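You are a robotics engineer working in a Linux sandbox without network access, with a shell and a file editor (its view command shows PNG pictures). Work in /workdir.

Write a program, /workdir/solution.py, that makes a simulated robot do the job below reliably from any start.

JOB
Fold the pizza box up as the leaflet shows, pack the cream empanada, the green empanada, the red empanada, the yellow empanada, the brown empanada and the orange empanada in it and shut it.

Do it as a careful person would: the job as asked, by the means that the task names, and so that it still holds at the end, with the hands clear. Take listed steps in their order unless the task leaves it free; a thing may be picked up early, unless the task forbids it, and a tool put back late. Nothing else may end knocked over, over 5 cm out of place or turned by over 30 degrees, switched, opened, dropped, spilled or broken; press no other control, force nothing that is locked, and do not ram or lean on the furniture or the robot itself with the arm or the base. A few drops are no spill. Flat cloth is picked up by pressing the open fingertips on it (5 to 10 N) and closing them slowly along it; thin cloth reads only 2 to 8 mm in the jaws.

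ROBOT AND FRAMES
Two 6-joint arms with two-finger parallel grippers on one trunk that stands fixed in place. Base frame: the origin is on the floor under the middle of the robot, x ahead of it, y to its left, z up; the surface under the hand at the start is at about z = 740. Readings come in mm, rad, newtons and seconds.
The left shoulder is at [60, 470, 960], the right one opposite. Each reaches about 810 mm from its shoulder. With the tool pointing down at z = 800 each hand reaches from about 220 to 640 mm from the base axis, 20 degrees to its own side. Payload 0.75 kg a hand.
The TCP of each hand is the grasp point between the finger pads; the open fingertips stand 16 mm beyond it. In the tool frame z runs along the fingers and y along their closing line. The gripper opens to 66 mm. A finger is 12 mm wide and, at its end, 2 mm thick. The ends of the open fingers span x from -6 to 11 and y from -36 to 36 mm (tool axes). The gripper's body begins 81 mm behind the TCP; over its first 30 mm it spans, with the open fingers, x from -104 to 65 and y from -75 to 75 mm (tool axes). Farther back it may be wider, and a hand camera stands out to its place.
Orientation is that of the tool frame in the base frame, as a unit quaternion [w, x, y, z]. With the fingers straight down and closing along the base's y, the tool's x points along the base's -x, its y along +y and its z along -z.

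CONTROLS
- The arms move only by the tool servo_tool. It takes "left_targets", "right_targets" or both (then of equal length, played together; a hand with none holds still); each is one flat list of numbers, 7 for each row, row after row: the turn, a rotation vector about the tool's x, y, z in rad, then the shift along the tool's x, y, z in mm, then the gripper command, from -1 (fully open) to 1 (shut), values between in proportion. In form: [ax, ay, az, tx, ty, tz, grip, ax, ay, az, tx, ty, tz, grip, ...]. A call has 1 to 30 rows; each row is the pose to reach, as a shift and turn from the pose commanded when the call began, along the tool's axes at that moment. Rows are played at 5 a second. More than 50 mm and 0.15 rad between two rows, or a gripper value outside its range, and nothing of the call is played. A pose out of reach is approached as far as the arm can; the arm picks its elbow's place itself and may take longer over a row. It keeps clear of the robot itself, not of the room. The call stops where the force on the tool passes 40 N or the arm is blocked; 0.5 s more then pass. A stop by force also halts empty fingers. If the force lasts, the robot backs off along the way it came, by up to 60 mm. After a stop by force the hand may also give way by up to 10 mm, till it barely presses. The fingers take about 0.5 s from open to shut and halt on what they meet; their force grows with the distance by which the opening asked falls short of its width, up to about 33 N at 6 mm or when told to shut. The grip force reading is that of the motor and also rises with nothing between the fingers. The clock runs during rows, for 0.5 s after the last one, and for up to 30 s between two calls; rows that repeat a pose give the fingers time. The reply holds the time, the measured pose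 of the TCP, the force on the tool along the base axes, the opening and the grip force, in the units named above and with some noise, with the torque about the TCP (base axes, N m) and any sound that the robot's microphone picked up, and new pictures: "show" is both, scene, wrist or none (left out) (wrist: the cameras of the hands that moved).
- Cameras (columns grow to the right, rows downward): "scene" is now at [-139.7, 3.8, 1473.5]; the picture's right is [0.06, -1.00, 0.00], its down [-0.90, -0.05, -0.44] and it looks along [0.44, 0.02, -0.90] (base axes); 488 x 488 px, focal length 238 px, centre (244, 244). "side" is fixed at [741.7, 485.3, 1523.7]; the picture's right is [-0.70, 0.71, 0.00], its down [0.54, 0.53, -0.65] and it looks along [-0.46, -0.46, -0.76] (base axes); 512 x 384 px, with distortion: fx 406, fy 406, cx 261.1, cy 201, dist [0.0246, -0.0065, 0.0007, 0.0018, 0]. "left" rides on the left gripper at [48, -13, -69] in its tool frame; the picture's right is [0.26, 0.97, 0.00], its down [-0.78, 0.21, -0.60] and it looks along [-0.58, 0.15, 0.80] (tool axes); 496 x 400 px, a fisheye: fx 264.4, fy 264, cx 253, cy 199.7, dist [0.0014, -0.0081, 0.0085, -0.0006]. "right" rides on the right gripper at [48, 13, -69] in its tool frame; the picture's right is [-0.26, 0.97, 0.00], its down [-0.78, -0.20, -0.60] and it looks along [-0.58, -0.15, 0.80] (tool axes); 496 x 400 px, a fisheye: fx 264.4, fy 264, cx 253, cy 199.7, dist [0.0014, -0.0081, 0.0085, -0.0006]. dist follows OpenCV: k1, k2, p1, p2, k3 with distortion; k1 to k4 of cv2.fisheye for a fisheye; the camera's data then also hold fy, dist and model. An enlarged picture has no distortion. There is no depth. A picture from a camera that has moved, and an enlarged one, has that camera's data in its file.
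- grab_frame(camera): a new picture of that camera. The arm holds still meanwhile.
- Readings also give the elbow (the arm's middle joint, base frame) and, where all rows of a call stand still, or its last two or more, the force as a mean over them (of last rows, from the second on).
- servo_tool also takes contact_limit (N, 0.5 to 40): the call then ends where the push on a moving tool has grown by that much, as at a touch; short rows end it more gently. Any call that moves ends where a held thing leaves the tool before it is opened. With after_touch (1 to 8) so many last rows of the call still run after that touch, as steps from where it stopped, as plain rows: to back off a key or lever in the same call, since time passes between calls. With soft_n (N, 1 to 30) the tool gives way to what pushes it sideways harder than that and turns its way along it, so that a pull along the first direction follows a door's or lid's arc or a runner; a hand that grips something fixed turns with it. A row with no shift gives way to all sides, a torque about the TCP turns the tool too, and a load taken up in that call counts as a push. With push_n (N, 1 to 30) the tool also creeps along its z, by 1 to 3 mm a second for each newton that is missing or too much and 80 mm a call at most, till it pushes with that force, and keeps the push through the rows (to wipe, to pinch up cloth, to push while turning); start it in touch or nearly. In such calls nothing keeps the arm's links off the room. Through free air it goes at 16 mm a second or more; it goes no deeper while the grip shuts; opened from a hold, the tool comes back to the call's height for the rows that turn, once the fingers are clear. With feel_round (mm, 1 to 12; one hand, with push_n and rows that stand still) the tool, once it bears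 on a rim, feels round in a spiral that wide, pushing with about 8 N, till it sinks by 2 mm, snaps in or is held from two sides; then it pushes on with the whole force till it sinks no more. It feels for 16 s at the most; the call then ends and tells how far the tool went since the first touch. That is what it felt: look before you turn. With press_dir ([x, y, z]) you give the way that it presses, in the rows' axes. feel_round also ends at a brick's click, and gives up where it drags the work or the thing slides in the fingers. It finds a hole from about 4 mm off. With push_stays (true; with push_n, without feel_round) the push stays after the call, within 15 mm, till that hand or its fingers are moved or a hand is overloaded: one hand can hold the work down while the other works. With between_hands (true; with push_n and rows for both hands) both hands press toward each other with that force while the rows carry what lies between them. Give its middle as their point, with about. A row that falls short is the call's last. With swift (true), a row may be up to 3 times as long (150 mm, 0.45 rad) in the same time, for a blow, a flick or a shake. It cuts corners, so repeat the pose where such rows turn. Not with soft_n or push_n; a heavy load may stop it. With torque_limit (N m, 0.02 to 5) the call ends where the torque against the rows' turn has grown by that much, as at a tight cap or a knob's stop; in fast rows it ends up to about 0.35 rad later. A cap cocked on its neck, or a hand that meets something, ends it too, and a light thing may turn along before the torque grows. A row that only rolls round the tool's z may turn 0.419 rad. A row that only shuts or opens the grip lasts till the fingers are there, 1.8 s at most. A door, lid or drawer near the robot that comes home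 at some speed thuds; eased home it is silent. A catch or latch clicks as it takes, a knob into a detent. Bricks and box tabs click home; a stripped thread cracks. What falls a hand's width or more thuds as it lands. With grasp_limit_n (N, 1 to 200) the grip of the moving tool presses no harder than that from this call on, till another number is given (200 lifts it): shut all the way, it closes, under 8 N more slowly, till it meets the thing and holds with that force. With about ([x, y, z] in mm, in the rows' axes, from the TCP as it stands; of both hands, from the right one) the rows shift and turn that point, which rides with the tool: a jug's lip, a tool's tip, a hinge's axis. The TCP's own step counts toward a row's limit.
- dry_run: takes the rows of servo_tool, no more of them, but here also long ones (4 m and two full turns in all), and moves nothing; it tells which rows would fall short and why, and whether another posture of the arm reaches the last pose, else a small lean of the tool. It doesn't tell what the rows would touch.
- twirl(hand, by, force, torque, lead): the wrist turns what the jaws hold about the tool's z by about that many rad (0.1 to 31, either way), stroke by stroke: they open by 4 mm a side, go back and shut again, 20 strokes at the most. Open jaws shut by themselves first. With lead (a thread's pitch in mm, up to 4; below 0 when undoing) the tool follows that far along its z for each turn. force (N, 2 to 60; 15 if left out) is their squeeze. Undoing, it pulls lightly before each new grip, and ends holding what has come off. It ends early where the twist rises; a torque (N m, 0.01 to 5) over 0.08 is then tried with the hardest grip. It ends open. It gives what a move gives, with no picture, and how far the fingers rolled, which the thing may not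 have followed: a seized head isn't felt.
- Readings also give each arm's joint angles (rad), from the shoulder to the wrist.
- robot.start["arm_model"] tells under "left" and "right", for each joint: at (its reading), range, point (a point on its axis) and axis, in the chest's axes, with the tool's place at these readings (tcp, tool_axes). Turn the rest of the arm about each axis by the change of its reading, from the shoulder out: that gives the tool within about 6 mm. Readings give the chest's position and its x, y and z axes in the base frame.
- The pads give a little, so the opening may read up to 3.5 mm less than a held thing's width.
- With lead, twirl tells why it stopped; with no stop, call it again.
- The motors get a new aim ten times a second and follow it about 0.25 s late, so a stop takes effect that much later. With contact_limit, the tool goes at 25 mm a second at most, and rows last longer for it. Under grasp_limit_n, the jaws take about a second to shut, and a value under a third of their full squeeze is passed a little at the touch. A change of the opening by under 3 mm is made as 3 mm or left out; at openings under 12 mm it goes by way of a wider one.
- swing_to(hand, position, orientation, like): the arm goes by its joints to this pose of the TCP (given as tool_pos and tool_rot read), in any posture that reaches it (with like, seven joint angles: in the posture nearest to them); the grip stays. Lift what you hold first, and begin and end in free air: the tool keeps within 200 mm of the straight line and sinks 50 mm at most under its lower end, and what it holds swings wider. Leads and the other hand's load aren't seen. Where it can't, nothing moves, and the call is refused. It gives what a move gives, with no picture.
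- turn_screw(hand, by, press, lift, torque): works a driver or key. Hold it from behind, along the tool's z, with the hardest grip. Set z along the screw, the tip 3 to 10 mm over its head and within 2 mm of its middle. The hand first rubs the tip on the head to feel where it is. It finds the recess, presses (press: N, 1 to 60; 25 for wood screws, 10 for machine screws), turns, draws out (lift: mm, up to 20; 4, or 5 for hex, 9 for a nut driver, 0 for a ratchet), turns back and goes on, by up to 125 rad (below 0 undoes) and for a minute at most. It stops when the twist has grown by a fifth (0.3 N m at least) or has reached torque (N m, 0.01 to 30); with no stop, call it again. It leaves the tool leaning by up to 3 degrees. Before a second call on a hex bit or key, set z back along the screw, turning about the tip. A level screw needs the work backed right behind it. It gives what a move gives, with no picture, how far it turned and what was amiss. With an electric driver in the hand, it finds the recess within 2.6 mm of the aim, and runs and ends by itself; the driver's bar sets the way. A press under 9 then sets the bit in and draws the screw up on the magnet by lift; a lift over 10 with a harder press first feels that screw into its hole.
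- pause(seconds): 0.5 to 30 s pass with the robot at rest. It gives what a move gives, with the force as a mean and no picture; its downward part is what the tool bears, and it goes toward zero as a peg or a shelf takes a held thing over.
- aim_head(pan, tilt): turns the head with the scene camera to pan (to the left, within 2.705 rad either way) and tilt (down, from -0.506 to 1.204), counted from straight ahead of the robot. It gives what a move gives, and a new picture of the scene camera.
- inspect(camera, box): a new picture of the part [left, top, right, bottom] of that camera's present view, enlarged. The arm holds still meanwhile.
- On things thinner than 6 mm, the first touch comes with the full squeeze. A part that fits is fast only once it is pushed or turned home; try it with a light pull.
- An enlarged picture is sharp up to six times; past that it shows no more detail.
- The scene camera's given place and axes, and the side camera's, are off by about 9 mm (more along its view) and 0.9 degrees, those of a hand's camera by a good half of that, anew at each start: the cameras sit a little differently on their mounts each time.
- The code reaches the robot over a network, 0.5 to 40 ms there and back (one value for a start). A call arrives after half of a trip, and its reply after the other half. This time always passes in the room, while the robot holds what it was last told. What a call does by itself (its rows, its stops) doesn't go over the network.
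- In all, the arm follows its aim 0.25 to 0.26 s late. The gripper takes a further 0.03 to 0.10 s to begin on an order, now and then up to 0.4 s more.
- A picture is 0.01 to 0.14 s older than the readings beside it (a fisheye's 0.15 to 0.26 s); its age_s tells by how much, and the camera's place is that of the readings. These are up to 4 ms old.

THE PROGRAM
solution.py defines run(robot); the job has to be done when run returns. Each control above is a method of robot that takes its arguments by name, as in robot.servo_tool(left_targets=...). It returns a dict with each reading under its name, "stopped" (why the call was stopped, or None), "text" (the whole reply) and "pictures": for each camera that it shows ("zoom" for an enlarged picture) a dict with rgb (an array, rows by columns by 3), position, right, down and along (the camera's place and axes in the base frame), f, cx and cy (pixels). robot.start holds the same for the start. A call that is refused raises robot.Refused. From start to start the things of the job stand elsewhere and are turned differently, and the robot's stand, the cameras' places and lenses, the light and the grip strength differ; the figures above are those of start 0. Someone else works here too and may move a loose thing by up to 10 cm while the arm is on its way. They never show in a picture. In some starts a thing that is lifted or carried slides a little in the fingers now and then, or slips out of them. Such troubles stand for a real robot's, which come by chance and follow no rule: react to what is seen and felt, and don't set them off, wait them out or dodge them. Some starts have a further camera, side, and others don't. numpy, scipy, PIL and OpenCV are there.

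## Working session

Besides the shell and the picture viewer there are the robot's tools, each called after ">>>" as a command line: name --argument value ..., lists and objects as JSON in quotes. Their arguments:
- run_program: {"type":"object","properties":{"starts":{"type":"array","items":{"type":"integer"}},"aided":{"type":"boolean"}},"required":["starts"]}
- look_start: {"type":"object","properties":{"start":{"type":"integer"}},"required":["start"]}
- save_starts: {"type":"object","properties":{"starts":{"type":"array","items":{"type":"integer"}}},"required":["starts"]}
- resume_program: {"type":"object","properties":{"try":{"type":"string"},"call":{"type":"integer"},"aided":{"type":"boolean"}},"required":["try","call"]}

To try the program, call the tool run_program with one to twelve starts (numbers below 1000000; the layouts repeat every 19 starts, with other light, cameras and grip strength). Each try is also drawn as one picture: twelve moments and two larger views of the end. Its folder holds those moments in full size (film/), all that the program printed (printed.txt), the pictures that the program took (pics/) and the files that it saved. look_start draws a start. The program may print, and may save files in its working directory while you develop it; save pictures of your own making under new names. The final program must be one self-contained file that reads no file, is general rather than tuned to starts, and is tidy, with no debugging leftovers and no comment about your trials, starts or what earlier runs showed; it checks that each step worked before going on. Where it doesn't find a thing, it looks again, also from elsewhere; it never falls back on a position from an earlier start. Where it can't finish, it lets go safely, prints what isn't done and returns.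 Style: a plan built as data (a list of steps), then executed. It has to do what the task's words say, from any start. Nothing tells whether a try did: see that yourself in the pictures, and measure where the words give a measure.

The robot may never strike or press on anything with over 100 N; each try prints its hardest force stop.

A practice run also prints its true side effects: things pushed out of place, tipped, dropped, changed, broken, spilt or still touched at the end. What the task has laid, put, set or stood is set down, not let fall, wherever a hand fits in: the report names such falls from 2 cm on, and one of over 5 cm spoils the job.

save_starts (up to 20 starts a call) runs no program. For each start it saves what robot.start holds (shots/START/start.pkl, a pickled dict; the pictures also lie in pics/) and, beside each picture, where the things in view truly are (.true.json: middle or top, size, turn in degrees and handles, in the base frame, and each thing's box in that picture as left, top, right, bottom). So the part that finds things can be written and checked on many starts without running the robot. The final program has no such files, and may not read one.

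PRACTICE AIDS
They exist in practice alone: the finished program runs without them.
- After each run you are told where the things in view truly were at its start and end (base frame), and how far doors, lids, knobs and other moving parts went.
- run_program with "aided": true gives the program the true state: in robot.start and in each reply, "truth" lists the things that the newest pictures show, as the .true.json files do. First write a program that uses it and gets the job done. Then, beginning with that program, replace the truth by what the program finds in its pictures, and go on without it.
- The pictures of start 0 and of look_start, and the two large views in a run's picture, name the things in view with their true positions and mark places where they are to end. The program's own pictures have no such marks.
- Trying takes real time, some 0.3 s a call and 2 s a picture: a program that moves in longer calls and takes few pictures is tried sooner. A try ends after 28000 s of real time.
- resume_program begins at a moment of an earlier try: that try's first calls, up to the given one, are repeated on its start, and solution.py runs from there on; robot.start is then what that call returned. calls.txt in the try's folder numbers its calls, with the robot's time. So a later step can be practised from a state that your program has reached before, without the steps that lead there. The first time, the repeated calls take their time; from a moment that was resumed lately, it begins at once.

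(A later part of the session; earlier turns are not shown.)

```bash
cd /workdir; cat src/e_lock.py
```

```text
# ---------------------------------------------------------------- rolling the front wall over

FORK = 25


def on_panel(angles, name, v, z=-CARD):
    """Where a point of a panel's middle line gets to: how far out from the front crease and how high."""
    R, t = panel_frames(angles)[name]
    return (R @ vec(0, v, z) + t - FRONT)[1:]


class Helper:
    """The left hand at a place along the front wall. Its places are counted outward and upward from the wall's crease."""

    def __init__(self, box, along=-10, least_lean=46, out=-14):
        self.box, self.arm, self.along = box, box.rig.left, along
        self.site, choices = box.site_for(self.arm).sub(FRONT), []
        for self.lean in range(least_lean, 60, 3):
            choices.append((min(self.arm.ease([self.pose(out, z, 0) for z in (25, 70)])[0], .15) - self.lean / 400, self.lean))
        _, self.lean = max(choices)
        way = self.pose(53, 140), self.pose(40, 90, lean=50), self.pose(4, 28, lean=50), self.pose(-14, 60), self.pose(40, 90)
        _, posture = self.arm.ease([a.blend(b, t) for a, b in zip(way, way[1:]) for t in (0, .25, .5, .75)])
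        self.site = box.sight(self.arm, (along, 160), rx(-self.lean) @ DOWN, posture, 140).sub(FRONT)

    def pose(self, out, z, w=0, push=0, press=0, tipped=0, lean=0):
        Q, hinge, R = rx(tipped), BACK - FRONT, rx(-max(self.lean, lean, tipped and 36 + tipped / 2)) @ DOWN
        return self.site.pose(hinge + Q @ (vec(self.along, out, z) - hinge), R, w, 1, Q @ vec(0, -push, -press))

    def tip(self):
        return self.site.local(self.arm.now().tip(1))

    def hold_down(self):
        """The fingertips bear on the flat inner wall, just beyond its crease."""
        self.arm.go(self.pose(63, 60), self.pose(63, 16), free=True)
        self.arm.bear(self.arm.touch(self.pose(63 + .6 * (63 - self.tip()[1]), 8, press=22)))

    def lift_wall(self):
        """Slides the lower fingertip up to the fold under the inner wall and carries that fold up."""
        def at_fold(angle, radius, push=0, lift=0):
            Q, R = rx(angle), rx(-min(self.lean, 42 + angle / 3)) @ DOWN
            return self.site.pose(Q @ (self.along, radius, -CARD), R, OPEN, 1, Q @ (0, -push, lift))
        self.arm.go(at_fold(0, 90).moved(Z * 110), at_fold(0, 115).moved(Z * 45), at_fold(0, 80).moved(Z * 14), free=True)
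        self.site.origin[2] += self.arm.touch(at_fold(0, 70).moved(Z * 6)).p[2] - at_fold(0, 70).p[2]
        for way in ([at_fold(0, 68, 3, -3), at_fold(0, 54, 13, -2)],
                    [at_fold(angle, 54, 14, lift) for angle, lift in ((3, 4), (10, 7), (20, 7), (32, 5))]):
            if self.arm.go(*way, step=4.5) not in (None, 'out of reach'):
                raise Stuck('the hands press too hard at the front wall')
        self.arm.go(*(at_fold(angle, radius, push, 4) for angle, radius, push in ((45, 54, 10), (60, 53, 7), (78, 51, 5))), step=6)
        self.arm.go(at_fold(65, 62), at_fold(50, 70), at_fold(40, 110), step=10, free=True)

    def steer(self, out, *to):
        """Shifts the hand till the wall stands just short of upright; any farther, and it wedges in between the sides."""
        for _ in range(4):
            self.arm.go(self.pose(out, *to), step=3, rows=2, jaw_step=5)
            off = self.box.glance(vec(0, 50, 20), 180)['front'] - 87
            if -4 < off < 4.5:
                break
            out += np.clip(.7 * off, -7, 7)
        return out

    def hold(self):
        """The upper fingertip bears on the inner wall, which keeps the front wall up and the floor down."""
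        w, gap = FORK / cosd(self.lean), FORK * sind(self.lean) / cosd(self.lean)
        self.arm.go(self.pose(85, 70, OPEN), self.pose(72, 12, OPEN), free=True)
        self.arm.go(self.pose(42, 14, OPEN), self.pose(25, 34, OPEN, 2.5), self.pose(7, 40, OPEN, 5), step=5)
        out = self.steer(5, 40, OPEN, 5)
        self.arm.go(self.pose(out, 66 - gap, w, 4), jaw_step=5)
        for z, push, press in ((56, 3, 6), (48, 2, 10), (44, 1, 14), (42, 1, 18)):
            if self.box.angles['inner'] < 96:
                out = self.steer(out, z - gap, w, push, press)

    def over_ridge(self):
        self.arm.go(self.pose(6, 20, 56), self.pose(30, 40, 56), self.pose(30, 75, 30), self.pose(-15, 62), free=True)
        self.arm.go(self.pose(-15, 46, 0, 1, 6), step=5)

    def press_ridge(self, force):
        return self.arm.bear(self.pose(-15, min(self.tip()[2], 52), 0, force / 8, force), 37)

    def back_up(self):
        """Keeps the box from sliding, the hand lying low under the flap's way."""
        self.arm.go(*(self.pose(*to, lean=50) for to in ((40, 90), (30, 30), (4, 28))), free=True)

    def leave(self):
        now = self.arm.now()
        self.arm.go(*(Pose(now.p + self.site.axes @ by, now.R, now.w) for by in ((0, 0, 3), (0, 4, 9), (0, 50, 35), (-20, 110, 120))), free=True)


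class Anchor:
    """The right hand's fingertips hold the blank down, the hand leaning away from the front wall."""

    def __init__(self, box, at):
        self.arm, self.at = box.rig.right, at
        self.site = box.sight(self.arm, at, DOWN)

    def pose(self, z, press=0):
        return self.site.pose((*self.at, z), rx(27) @ DOWN, 6, -1, (0, 0, -press))

    def press(self, force=28):
        self.arm.go(self.pose(80), self.pose(20), free=True)
        self.arm.bear(self.arm.touch(self.pose(8, force)))

    def lift(self):
        self.arm.go(self.pose(0), self.pose(12), step=3)
        self.arm.go(self.pose(100), free=True)


class Roll:
    """The right hand rolls the front wall over the ears and squeezes it till its tabs click into the floor."""

    def __init__(self, box):
        self.rig, self.arm = box.rig, box.rig.right
        self.site = box.sight(self.arm, (60, -20), DOWN, high=130).sub(FRONT)

    def pose(self, out, z, w, press=0, pull=0, lean=0, jaw=None):
        return self.site.pose((64, out, z), rx(lean) @ ry(8) @ DOWN, w, -1, (0, pull, -press), jaw=jaw)

    def tip(self):
        return self.site.local(self.arm.now().tip(-1))

    def straddle(self, angles):
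        """Comes down with one finger behind the front wall, while the other turns the inner wall down."""
        out, z = on_panel(angles, 'inner', 197)
        self.arm.go(self.pose(out, 90, 50), self.pose(out, z + 8, 50), step=15, free=True)
        self.arm.go(self.pose(out, z, 48, 8), step=4)
        for press in (10, 12, 15, 18, 22, 26, 26):
            z = min(self.tip()[2], 58) - 5
            if z > 19:
                out = -np.sqrt(39 ** 2 - (54 - z) ** 2)
                self.arm.go(self.pose(out, z, 6 - out + max(z - 40, 0), press, press / 8), rows=3)
        if self.tip()[2] > 36:
            raise Stuck('the inner wall does not go down')

    def pinch(self):
        """Holds the two walls together low down and lightly, since a hard squeeze would keep the ridge from flattening."""
        self.arm.go(*(self.pose(3 - max(jaw, 10), 15, max(jaw, 10), 7, jaw=jaw) for jaw in (21, 16, 12, 7)), rows=3)
        self.rig.call('pause', seconds=1.5)
        if not 7.5 < self.arm.now().w < 18:
            raise Stuck('the fingers have missed the front wall')

    def squeeze(self, jaw, lean=0):
        """With a lean the pinch is rolled inward, which draws the inner wall down."""
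        _, out, z = self.site.local(self.arm.now().tip())
        w = max(jaw, 10)
        self.arm.go(*(self.pose(out - w / 2, z - by / 3, w, 5, lean=by, jaw=jaw) for by in (0, lean, 0)), rows=4)

    def ease(self, w):
        _, out, z = self.site.local(self.arm.now().tip())
        self.arm.go(self.pose(out - w / 2 - 1, z, w), rows=4)

    def let_go(self):
        self.ease(16)
        self.ease(34)
        self.arm.go(self.pose(self.tip()[1], 70, 34), self.pose(-70, 130, OPEN), free=True)


def tip_forward(box):
    """The left hand holds the inner wall down while the right one swings the tray up by a side."""
    helper = Helper(box, 0, 25, 63)
    helper.hold_down()
    handle = Handle(box, SIDES, vec(0, 161, 0), -X, 48)
    box.doubts.update(inner=(0, 50))
    handle.take()
    handle.swing(0, 48, 4)
    box.rig.call('pause', seconds=2)
    handle.swing(48, 26, 2)
    helper.leave()
    handle.swing(26, 0)
    handle.let_go(0)
    box.search()


def crease_inner(box):
    """A crease that is too stiff for one hand is started with both."""
    try:
        fold(box, 'inner', 8, tries=2)
    except Stuck:
        tip_forward(box)
        fold(box, 'inner', 8, tries=2)


def raise_front(box):
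    if box.angles['front'] < 17:
        anchor = Anchor(box, (0, 10))
        anchor.press(24)
        helper = Helper(box, 0)
        box.doubts.update({'front': (0, 70), 'inner': (50, 90), 'far front ear': (50, 100), 'near front ear': (50, 100)})
        helper.lift_wall()
        helper.leave()
        anchor.lift()
        box.sight(box.rig.right, (0, 60), DOWN)
    if box.angles['front'] < 17:
        raise Stuck('the front wall does not stay up')


def roll_over(box):
    rig = box.rig
    if box.angles['front'] < 80:
        rig.clicks, anchor = 0, Anchor(box, (-50, 0))
        anchor.press(22)
        helper = Helper(box, -55)
        box.angles.update({'front': 86, 'top': 4, 'far front ear': 90, 'near front ear': 90})
        box.doubts = {'front': (20, 104), 'inner': (55, 135)}
        helper.hold()
        anchor.lift()
    else:
        helper = Helper(box, -55)
    roll = Roll(box)
    box.doubts.update(front=(0, 96), top=(0, 90), inner=(50, 120))
    if box.angles['front'] < 76:
        raise Stuck('the front wall has fallen back')
    roll.straddle(box.angles)
    roll.pinch()
    helper.over_ridge()
    for force, jaw, lean in ((33, 13, 0), (35, 0, 12), (35, 13, 0), (36, 7, -6), (36, 15, 0)):
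        if rig.clicks < 2:
            helper.press_ridge(force)
        if rig.clicks < 2:
            roll.squeeze(jaw, lean)
    roll.let_go()
    helper.leave()
    box.angles.update({name: 90 for name in PANELS if name in ('top', 'inner') or 'front' in name or 'side' in name})
    box.doubts = {'front': (40, 92)}
    box.sight(rig.right, (0, 0), DOWN)
    if box.angles['front'] < 80 or not rig.clicks:
        box.doubts.update({'far side': (70, 90), 'near side': (70, 90), 'front': (0, 92), 'top': (0, 90), 'inner': (50, 120)})
        raise Stuck('the front wall has not locked')
    rig.left.park()


# ---------------------------------------------------------------- the back wall and the lid

def tip_tray(box):
    """Starts the back crease: the right hand holds the back wall down, the left swings the tray up and back."""
    anchor, helper, start = Anchor(box, (-10, -140)), Helper(box), max(box.angles['back'], 0)
    anchor.press()
    box.doubts.update(back=(0, 40))
    helper.arm.go(helper.pose(60, 70, 40, tipped=start), helper.pose(25, 30, 40, tipped=start), free=True)
    helper.arm.go(helper.pose(2, 30, 40, 8, tipped=start), step=5)
    tipped = [helper.pose(0, 30, 40, 9, tipped=angle) for angle in np.arange(start, 67 + start, 6)]
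    while len(tipped) > 6 and helper.arm.ease(tipped)[0] < .08:
        tipped.pop()
    helper.arm.go(*tipped[1:], *tipped[-1:] * 8, *tipped[:4:-1], helper.pose(0, 30, 40, 3, tipped=24), step=10)
    anchor.lift()
    helper.arm.go(*(helper.pose(0, 30, 40, tipped=angle) for angle in (16, 8, 0)), helper.pose(40, 35, 40), step=6, free=True)
    helper.leave()
    box.sight(box.rig.right, (0, -200), DOWN)
    if box.angles['back'] < 8:
        raise Stuck('the back crease has not given')


class Pinch:
    """The right hand takes a wing or the flap of the raised lid by its faces."""

    def __init__(self, box, name):
        self.box, self.arm, self.name, side = box, box.rig.right, name, np.sign(PANELS[name][1][0])
        self.edge, self.depth = (vec(137 * side, -310, -CARD / 2), -24 * side * X) if side else (vec(0, -398, -CARD / 2), 26 * Y)
        self.site, choices = box.site_for(self.arm), []
        for skew, flip in itertools.product((30, 22, 38), (0, 180 * side)):
            self.attitude = rz(skew * side) @ rx(90) @ DOWN @ rz(flip)
            poses = [self.pose(0, 60, 55), *(self.pose(angle, CARD) for angle in range(40, 121, 20))]
            ease, posture = self.arm.ease(poses)
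            blocked = not all(pose.clears_platform() for pose in poses)
            choices.append((min(ease, .25) - abs(skew - 30) / 200 + .1 * poses[3].R[2, 0] - .3 * blocked, self.attitude, posture))
        ease, self.attitude, self.posture = max(choices, key=first)
        self.ease = ease  # DEV
        if ease < -.4:
            raise Stuck(f'the {name} is out of reach')

    def sight(self):
        self.box.doubt('back', 6, 6)
        upright = self.pose(80, OPEN)
        R = turn(np.cross(upright.R[:, 2], -Z), np.degrees(np.arccos(-upright.R[2, 2])) / 2) @ upright.R
        self.site = self.box.sight(self.arm, (self.edge[0], -340), R, self.posture, 200)
        return self.box.angles[self.name]

    def pose(self, angle, w, off=0, back=None, press=0):
        """Over a low flap the hand is kept steeper than the card, so that it clears the table."""
        angles = {**self.box.angles, 'back': back or self.box.angles['back']}
        (R, t), (Q, _) = (panel_frames({**angles, self.name: fold})[self.name] for fold in (angle, max(angle, 38)))
        at = R @ self.edge + t + Q @ (self.depth - off * self.attitude[:, 2] + Z * max(38 - angle, 0) / 3)
        return self.site.pose(at, Q @ self.attitude, w, force=-press * Z, jaw=0 if w == CARD else w)

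    def take(self):
        angle = self.box.angles[self.name]
        w = 60 if angle < 30 else 38
        self.arm.go(self.pose(angle, w, 55).moved(Z * 50), self.pose(angle, w, 55), free=True)
        self.arm.go(self.pose(angle, w), step=14, free=True)
        self.arm.go(*[self.pose(max(angle, 38), CARD)] * 2, rows=4)
        if self.arm.now().w < .8:
            raise Stuck(f'the fingers have missed the {self.name}')

    def let_go(self, angle, back=None):
        self.arm.go(self.pose(angle, 26, 0, back), self.pose(angle, 26, 70, back), rows=3, free=True)

    def bend(self, end):
        self.take()
        self.log = 'w%.1f g%.0f' % (self.arm.now().w, self.arm.grip())  # DEV
        self.arm.go(*(self.pose(angle, CARD) for angle in np.linspace(max(self.box.angles[self.name], 38), end, 9)))
        self.log += ' to %.0f w%.1f g%.0f F%s' % (end, self.arm.now().w, self.arm.grip(), np.round(self.arm.force()))  # DEV
        self.arm.go(*(self.pose(angle, CARD) for angle in np.linspace(end, end / 2, 5)), turn_step=8)
        self.let_go(end / 2)

    def swing_lid(self):
        """Swings the lid up about the back crease and lays it down again."""
        angle = max(self.box.angles[self.name], 38)
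        self.take()
        backs = (*np.linspace(self.box.angles['back'], 92, 10), *[92] * 8, *np.linspace(80, 30, 5))
        self.arm.go(*(self.pose(min(angle, 124 - back), CARD, 0, back, max(back - 50, 0) / 8) for back in backs), step=14)
        self.let_go(angle, 30)


def bend(box, name, wanted, end):
    pinch = Pinch(box, name)
    angle = pinch.sight()
    for more in (0, 10, 20):
        if angle > wanted:
            return
        box.doubts[name] = (0, 90)
        pinch.bend(end + more)
        angle = pinch.sight()
        log(name, pinch.log, '=> %.0f' % angle, brief())  # DEV
    if angle <= wanted:
        raise Stuck(f'the {name} does not stay bent')


def raise_back(box):
    pinch = Pinch(box, 'flap')
    pinch.sight()
    box.doubts.update(back=(0, 60))
    pinch.swing_lid()
    box.search()
    box.doubts = {}
    if box.angles['back'] < 15:
        raise Stuck('the back wall does not stay up')


class Lid:
    """The right hand brings the lid over and holds it by its rear edge; the left one guides the flap in and presses it home."""

    # back wall, lid, how far along the lid the fingertip bears, the hand's lean, the opening
    RISE = ((30, 0, 175, 59), (55, 0, 165, 62), (78, 10, 145, 58), (88, 26, 118, 50, 15), (90, 45, 85, 35, 45))
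    LOWER = ((90, 45, 50, 28, OPEN), (90, 60, 44, 30, OPEN), (90, 63, 48, 34, 58))

    def __init__(self, box):
        self.box, self.arm, self.helper, self.gap = box, box.rig.right, Helper(box, least_lean=31), 22
        self.site = box.sight(self.arm, (0, -60), rx(20) @ DOWN, high=max(170, box.rig.overhead - TABLE - 40))

    def pose(self, back, lid, along, lean, w=0, off=0, press=0):
        out, z = on_panel({'back': back, 'lid': lid}, 'lid', -155 - along, -CARD - off)
        return self.site.pose(FRONT + (0, out, max(z, 6)), rx(lean) @ DOWN, w, 1, -press * Z)

    def bring_over(self):
        """A lid whose crease has given before is pushed close to that crease, so that the back wall stands up first."""
        arm, back, lid = self.arm, self.box.angles['back'], self.box.angles['lid']
        low = min(back + lid - 4, 16)
        beside, below, rise = (low, 0, 290, 53, 0, 30), (low, 0, 178, 57, 0, 34), self.RISE
        if lid > 20:
            beside, below, rise = (back, lid, 25, 40, 0, 60), (back, lid, 16, 40, 0, 14), ((72, 45, 16, 40), (90, 45, 18, 35, 0, 0, 4))
        self.helper.back_up()
        above = self.pose(*beside)
        arm.go(above.moved(Z * (arm.goal.p - above.p)), above, self.pose(*below), turn_step=7, free=True)
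        arm.go(*(self.pose(*to) for to in rise), step=14)
        arm.go(*(self.pose(*to) for to in self.LOWER), step=5)
        self.measure(self.gap)

    def measure(self, expected):
        """Finds by how many degrees the lid gapes."""
        box = self.box
        box.angles.update(back=89, lid=91 - expected)
        box.doubts = {'back': (68, 92), 'lid': (44, 100), 'flap': (20, 110)}
        box.glance(vec(0, 0, 40), 200)
        self.gap, self.helper.site = 180 - box.angles['back'] - box.angles['lid'], box.site_for(self.helper.arm).sub(FRONT)

    def hold_at(self, gap):
        for _ in range(4):
            if abs(self.gap - gap) > 2:
                by = np.clip(self.gap - gap, -12, 12)
                self.arm.go(self.arm.goal.moved(-Z * .85 * by), rows=3, step=2)
                self.measure(self.gap - by)
            if self.arm.force()[2] > 20:
                break
        return abs(self.gap - gap) < 5

    def bear_down(self, force):
        hold = self.arm.goal
        self.arm.bear(Pose((*hold.p[:2], self.arm.now().p[2]), hold.R, hold.w, self.pose(*self.LOWER[-1], press=force).load), rounds=2)

    def flap_edge(self):
        return on_panel(self.box.angles, 'flap', -398)

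    def tuck(self):
        """The side of the left finger takes the flap's edge in over the ridge, and the edge slides down it as down a shoehorn."""
        helper = self.helper
        if not self.hold_at(20):
            raise Stuck('the lid does not come down')
        out, z = self.flap_edge()
        helper.arm.go(helper.pose(55, helper.tip()[2], lean=45), helper.pose(55, z), helper.pose(out + 8, z - 3), free=True)
        helper.arm.go(helper.pose(out - 10, z - 20, 0, 1), helper.pose(-17, 62, 0, 2), step=4)
        self.measure(self.gap - 3)
        helper.arm.go(helper.pose(-16, 46, 0, 1.5), step=4)
        for force in (20, 26, 31):
            self.bear_down(force)
            self.measure(12)
            if self.gap < 12:
                break
        helper.arm.go(helper.pose(-14, 56, 0, 1.5), helper.pose(0, 60), helper.pose(40, 62), step=4, free=True)
        self.measure(2)
        return self.gap < 11 and self.flap_edge()[0] < 5

    def press_home(self):
        helper = self.helper
        helper.arm.go(helper.pose(20, 100), helper.pose(-30, 90), free=True)
        helper.arm.go(helper.pose(-30, 51), helper.pose(-30, 49, press=8), step=5)
        helper.arm.go(helper.pose(-30, 60), step=3)

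    def leave(self):
        hold = self.arm.now()
        self.arm.go(*(hold.moved(self.site.axes @ by) for by in ((0, -8, 10), (0, -20, 50))), step=3)
        self.arm.go(hold.moved(self.site.axes @ (0, -120, 150)), free=True)
        self.helper.leave()


def shut(box):
    lid = Lid(box)
    try:
        lid.bring_over()
        if any(lid.tuck() for _ in range(3)):
            lid.press_home()
        lid.leave()
        lid.measure(0)
        view = box.head.zoom(box.site.origin, 200)
        if lid.gap > 3 or any(spot(view, colour, box.site.world(slot), 20)[0] > .33 for colour, slot in SLOTS.items()):
            raise Stuck('the lid does not stay shut')
    except Stuck:
        box.angles.update(back=54, lid=54)
        box.doubts = {'back': (30, 92), 'lid': (30, 90), 'flap': (20, 100)}
        raise
```

```bash
cd /workdir; cat src/c_box.py
```

```text
# ---------------------------------------------------------------- the box as it is known

FRONT, MIDDLE, BACK = vec(0, 106.6, 0), vec(0, -90, 0), vec(0, -106.6, -CARD / 2)
SIDES = 'far side', 'near side'


class Head:
    """The scene camera, kept on the work."""

    def __init__(self, rig):
        self.rig, self.Q, self.shift = rig, np.eye(3), np.zeros(3)
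        rig.call('aim_head', pan=-.3, tilt=.9)
        self.whole()

    def whole(self):
        self.picture = self.rig.call('grab_frame', camera='scene')['pictures']['scene']
        return View(self.picture, self.shift, self.Q)

    def zoom(self, place, radius):
        view = View(self.picture, self.shift, self.Q)
        half = radius * self.picture['f'] / ((place - view.p) @ view.R[:, 2])
        at = np.clip(view.pixels(place), half, len(view.rgb) - half)
        reply = self.rig.call('inspect', camera='scene', box=[int(v) for v in (*at - half, *at + half)])
        return View(reply['pictures']['zoom'], self.shift, self.Q)

    def correct(self, sketch, site):
        """Puts the camera's place right, given where the blank that it saw truly lies."""
        Q = site.axes @ sketch.B.T
        self.Q, self.shift = Q @ self.Q, Q @ (self.shift - sketch.c) + site.origin


class Box:
    """Where the blank lies and how its creases stand. doubts holds the range of each crease that has to be measured anew."""

    def __init__(self, rig):
        self.rig, self.head, self.table = rig, Head(rig), None
        self.site, self.angles, self.doubts = Site(vec(400, -280, TABLE + CARD)), dict.fromkeys(PANELS, 0), {}
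        self.empanadas, self.vacant = {}, []

    def site_for(self, arm):
        return Site(self.site.origin + arm.error[:3], self.site.axes, expr(arm.error[3:]))

    def fit(self, view, c, B, pivot, spread, count, **guess):
        """Fits the model to a picture, leaving out the panels whose angle is neither known nor guessed."""
        angles = {**self.angles, **guess}
        unknown = [name for name, (low, high) in self.doubts.items() if high - low > 24 and name not in guess]
        loose = {name: 2.5 for name, angle in angles.items() if angle > 5 and name not in unknown}
        return fit_blank(view, c, B, angles, pivot, spread, loose, unknown, count)

    def track(self, at=MIDDLE, radius=340, spread=(14, 14, .5, .2, .2, 3.5)):
        """Follows the box with the scene camera; returns the sketch that fits, if one does."""
        place = self.site.world(at)
        known = self.head.zoom(place, radius), self.site.origin, self.site.axes
        sketch = self.fit(*known, place, spread, 2400)
        if sketch.match() < .48 and self.doubts:
            sketch = self.fit(*known, place, spread, 2400, **self.best_angles(Sketch(*known, self.angles)))
        if sketch.match() < .48:
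            return None
        self.site = Site(vec(*sketch.c[:2], TABLE + CARD), rz(bearing(sketch.B[:, 0])))
        return sketch

    def search(self):
        """Takes the hands out of the way and looks for the box all over the table."""
        for arm in self.rig.arms:
            arm.park()
        place = self.site.world(MIDDLE)
        sketch = self.table and self.track()
        for radius, turned in ((520, 60), (420, 60), (640, 120)):
            if not sketch:
                view = self.head.zoom(place, radius)
                best = max((self.fit(view, place - rz(yaw) @ MIDDLE, rz(yaw), place, (90, 130, .1, .05, .05, 5), 6000)
                            for yaw in range(-turned, turned + 1, 12)), key=lambda fit: (fit.c[0] > PLATFORM_X, fit.merit()))
                self.site = Site(best.c, best.B)
                sketch = self.track() if self.table else self.track(spread=(8, 8, 12, .7, .7, 2))
        if not sketch:
            raise Stuck('the box is not to be seen')
        self.measure(sketch, keep_doubts=True)
        return sketch

    def look(self, arm, spread=(5, 5, 3, 1.3, 1.3, 1), least=.42):
        """Learns from this hand's camera how far its reading is off; returns the sketch that fits, if one does."""
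        view, tip, (error, doubt) = arm.view(), arm.now().tip(), arm.likely_error()
        tilt, spread = expr(error[3:]), np.hypot(spread, np.r_[doubt[:3], np.degrees(doubt[3:])])
        sketch = self.fit(view, tip + tilt @ (self.site.origin + error[:3] - tip), tilt @ self.site.axes, tip, spread, int(200 * spread.max()))
        if sketch.match() < least:
            return None
        arm.note_error(np.r_[tip - self.site.world((tip - sketch.c) @ sketch.B), logr(sketch.B @ self.site.axes.T)])
        return sketch

    def best_angles(self, *sketches):
        """The angles of the doubtful creases that fit these pictures best, found crease by crease with a few rivals kept."""
        rivals, names = [(0, {})], [name for name in PANELS if name in self.doubts]
        for i, name in enumerate(names):
            tried, peaks = np.arange(self.doubts[name][0], self.doubts[name][1] + 1, 2), []
            for _, found in rivals:
                merits = vec(*(sum(Sketch(k.view, k.c, k.B, {**k.angles, **found, name: angle}, names[i + 1:]).merit() for k in sketches)
                               for angle in tried))
                for angle, merit in zip(tried, merits):
                    near = np.abs(tried - angle) < 7
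                    if merit == merits[near].max():
                        peaks.append((merit, {**found, name: np.average(tried[near], weights=np.exp(merits[near] - merit))}))
            rivals = [peak for peak in sorted(peaks, key=first)[-3:] if peak[0] > max(map(first, peaks)) - 6]
        return rivals[-1][1]

    def measure(self, *sketches, keep_doubts=False):
        self.angles.update(self.best_angles(*sketches))
        self.doubts = self.doubts if keep_doubts else {}
        self.rig.overhead = TABLE + max(150, self.outline()[:, 2].max() + 75)

    def glance(self, at, radius):
        """Measures the doubtful creases with the scene camera alone, while the hands stay at their work."""
        sketch = self.track(at, radius)
        if not sketch:
            raise Stuck('the box is not where it was')
        self.measure(sketch, keep_doubts=True)
        return self.angles

    def doubt(self, name, down, up):
        self.doubts[name] = (self.angles[name] - down, self.angles[name] + up)

    def outline(self):
        return folded_pieces(panel_frames(self.angles))[0][::4]

    def sight(self, arm, at, R, posture=None, high=170):
        """Finds the box from above a place on it, with the tool turned as it will work there; returns that hand's site."""
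        for back, higher in ((50, 0), (60, 10), (100, 40)):
            place = vec(*at, high + higher) + R[:, 0] * (1, 1, 0) * back
            arm.travel(self.site_for(arm).pose(place, R, OPEN), posture)
            far = self.track(vec(0, np.clip(at[1], -240, 30), 0), 240)
            near = self.look(arm, (8, 8, 4, 1.5, 1.5, 1.5), .42 if far else .54)
            if near:
                self.measure(*filter(None, (far, near)))
                return self.site_for(arm)
            if not far:
                break
        raise Stuck('the box is not where it was')


def survey(box):
    """Finds the flat blank, sets the scene camera right by it and by the right hand's view of it, and maps the table."""
    arm, sketch = box.rig.right, box.search()
    box.rig.left.find_mount()
    ray = sketch.c - sketch.view.p
    box.site.origin = sketch.c + ray * (TABLE + CARD - sketch.c[2]) / ray[2]
    box.head.correct(sketch, box.site)
    box.sight(arm, MIDDLE[:2], DOWN)
    shift = arm.error[:3] * (1, 1, 0)
    box.site.origin, box.head.shift = box.site.origin + shift, box.head.shift + shift
    arm.causes[6:9] -= shift
    arm.park()
    box.table = Table(box.head.whole(), box.site.origin)


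# ---------------------------------------------------------------- sliding the box to where a step has room and reach

# Places on the blank: to which the right hand must get, where the left one works, into which the work shoves the card,
# and under which there must be table. stretch is what each mm of the left arm's stretching counts, and nearest is how
# close to its shoulder the right hand can work.
Need = collections.namedtuple('Need', 'right left clear firm stretch nearest', defaults=[(), (), (), .08, 240])


def placed(places, points):
    """Where these points of the blank lie for each of its places (x, y, turn)."""
    (x, y, yaw), (u, v) = places.T[..., None], np.array(points, float).T[:2]
    return np.stack([x + u * cosd(yaw) - v * sind(yaw), y + u * sind(yaw) + v * cosd(yaw)], -1)


def strain(box, places, need, spare=0):
    """How badly each place suits the hands, in mm of room or reach that are lacking."""
    tips = placed(places, need.right)
    reach = norm(tips - box.rig.right.points[0][:2])
    lacks = [16 - box.table.room(tips, True), 226 - tips[..., 0], reach - 565, need.nearest - reach]
    lacks += [-box.table.room(placed(places, need.clear), True)] if need.clear else []
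    lacks += [4 - box.table.room(placed(places, need.firm))] if need.firm else []
    total = sum(np.maximum(lack.max(1) + spare, 0) for lack in lacks)
    if need.left:
        tips = placed(places, need.left)
        reach = norm(placed(places, need.left + vec(0, 160)) - box.rig.left.points[0][:2]).max(1)
        lacks = [spare - box.table.room(tips, True).min(1), (reach - 500) * need.stretch, (reach - 545) / 6, np.abs(places[:, 2]) - 12 + spare / 2,
                 PLATFORM_X + spare - placed(places, need.left + vec(-78, 120))[..., 0].min(1)]
        total += np.maximum(lacks, 0).sum(0)
    return total


def crowding(box, places, spare=0):
    """How far, in each place, the box would run into other things or hang over the table's edge."""
    lacks = [3 - box.table.room(placed(places, box.outline()), True), 50 - box.table.room(placed(places, [(0, 0), (0, -200)]))]
    return sum(np.maximum(lack.max(1) + spare, 0) for lack in lacks)


def detour(box, to):
    """The place by way of which the box gets to another one with the least scraping."""
    here, yaw = box.site.origin[:2], bearing(box.site.axes[:, 0])

    def scraping(via):
        places = np.c_[np.r_[np.linspace(here, via, 10), np.linspace(via, to, 10)], [yaw] * 20]
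        return norm(np.diff(places, axis=0)) @ (1 + (crowding(box, places[1:], 16) / 10) ** 2)
    return min((here + to) / 2 + grid(*[np.linspace(-.7, .7, 9)] * 2, 0)[..., :2].reshape(-1, 2) * norm(to - here), key=scraping)


def drag(box, to, press=14):
    """Presses on the card and slides it, unturned, till its origin is at this place."""
    arm = box.rig.right
    shoulder = arm.points[0][:2]

    def awkward(at):
        ends = box.site.world(at)[:2] + [(0, 0), to - box.site.origin[:2]]
        return np.abs(norm(ends - shoulder) - 390).max() + 3 * max(290 - ends[:, 0].min(), 0)
    start = min((vec(u, v, 0) for u in (0, -35, 35) for v in (-50, 0, 30)), key=awkward)
    site = box.sight(arm, start[:2], DOWN)
    middle, end = (start + box.site.local(vec(*at, TABLE + CARD)) for at in (detour(box, to), to))
    arm.go(site.pose(start + Z * 20, DOWN, 10), free=True)
    down = Z * site.local(arm.touch(site.pose(start + Z * 8, DOWN, 10)).tip())[2]
    arm.go(*(site.pose(at + down, DOWN, 10, force=(unit(b - a + Z / 99) * .36 - Z) * press) for a, b in ((start, middle), (middle, end)) for at in (a, b)),
           site.pose(end + down, DOWN, 10), site.pose(end + Z * 20, DOWN, 10), step=12)
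    arm.go(site.pose(end + Z * 150, DOWN, 10), free=True)
    box.site = box.site.sub(end - start)
    if not box.track():
        box.search()


class Handle:
    """The right hand pinches a standing side wall, to turn the whole box about an axis as far as the end angle."""

    def __init__(self, box, walls, pivot, axis, end):
        self.box, self.arm, self.site, self.pivot, self.axis, choices = box, box.rig.right, box.site, pivot, axis, []
        for self.wall, self.roll in itertools.product(walls, (90, -90)):
            poses = [self.pose(20, CARD, by) for by in np.linspace(0, end, 7)]
            ease, posture = self.arm.ease(poses)
            choices.append((ease - (not poses[0].clears_platform()), self.wall, self.roll, posture))
        _, self.wall, self.roll, posture = max(choices, key=first)
        _, (x, _), way, _ = PANELS[self.wall]
        self.site = box.sight(self.arm, (x - 20 * cosd(way), -30), rz(way + self.roll) @ DOWN, posture)

    def pose(self, up, w, by=0, push=0):
        (_, (x, _), way, _), angle, Q = PANELS[self.wall], self.box.angles[self.wall], turn(self.axis, by)
        at = vec(x, -30, 0) + rz(way) @ ry(-angle) @ X * up
        return self.site.pose(self.pivot + Q @ (at - self.pivot), Q @ rz(way) @ ry(87 - angle) @ rz(self.roll) @ DOWN, w,
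                              force=Q @ Y * push, jaw=0 if w == CARD else w)

    def take(self):
        self.arm.go(self.pose(70, 36), self.pose(22, 30), free=True)
        self.arm.go(self.pose(22, CARD), rows=4)

    def swing(self, start, end, push=0):
        self.arm.go(*(self.pose(22, CARD, by, push) for by in np.linspace(start, end, 7)), turn_step=3)

    def let_go(self, by):
        self.arm.go(*(self.pose(up, 30, by) for up in (22, 70)), rows=3, free=True)
        self.arm.go(Pose(self.box.site.world((0, 0, 170)), self.arm.goal.R, OPEN), free=True)


def swivel(box, wall, yaw):
    by = yaw - bearing(box.site.axes[:, 0])
    handle = Handle(box, [wall], 0 * Z, Z, by)
    handle.take()
    handle.swing(0, by)
    handle.let_go(by)
    box.site = box.site.sub((0, 0, 0), by)
    if not box.track():
        box.search()


def arrange(box, needs):
    """Brings the box to where the first of these needs is met, and as many as may be of those that follow."""
    walls = [name for name in SIDES if box.angles[name] > 55]
    spots = grid(np.arange(260, 580, 8), np.arange(-540, -30, 8), 0).reshape(-1, 3)
    for _ in range(7):
        here = vec(*box.site.origin[:2], bearing(box.site.axes[:, 0]))
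        places = np.concatenate([spots + Z * yaw for yaw in (here[2], *(range(-24, 25, 4) if walls else ()))])
        way = norm((places - here)[:, :2]) / 120 + (places[:, 2] != here[2]) + np.abs(places[:, 2]) / 20
        later = sum(np.minimum(strain(box, places, need, 4), 30) * .05 * .7 ** i for i, need in enumerate(needs[1:4]))
        lack = sum(weight * (strain(box, places, needs[0], spare) + crowding(box, places, spare)) for spare, weight in ((0, .7), (8, .2)))
        goal = places[(lack + way + later).argmin()]
        both = np.array([here, goal])
        now, then = strain(box, both, needs[0]) + crowding(box, both)
        if now < then + 3 or (norm(goal - here) < 9 and goal[2] == here[2]):
            return
        if abs(goal[2] - here[2]) > 3:
            def trouble(wall):
                need = Need([(PANELS[wall][1][0] * 1.45, -30)])
                return norm((spots - here)[:, :2]) / 4 + sum(strain(box, spots + Z * yaw, need) + crowding(box, spots + Z * yaw)
                                                             for yaw in np.linspace(here[2], goal[2], 3))
            wall = min(walls, key=lambda name: trouble(name).min())
            goal[:2] = spots[trouble(wall).argmin(), :2]
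            if norm((goal - here)[:2]) < 16:
                swivel(box, wall, goal[2])
                continue
        drag(box, goal[:2])
        if norm(box.site.origin[:2] - here[:2]) < 4:
            return
```

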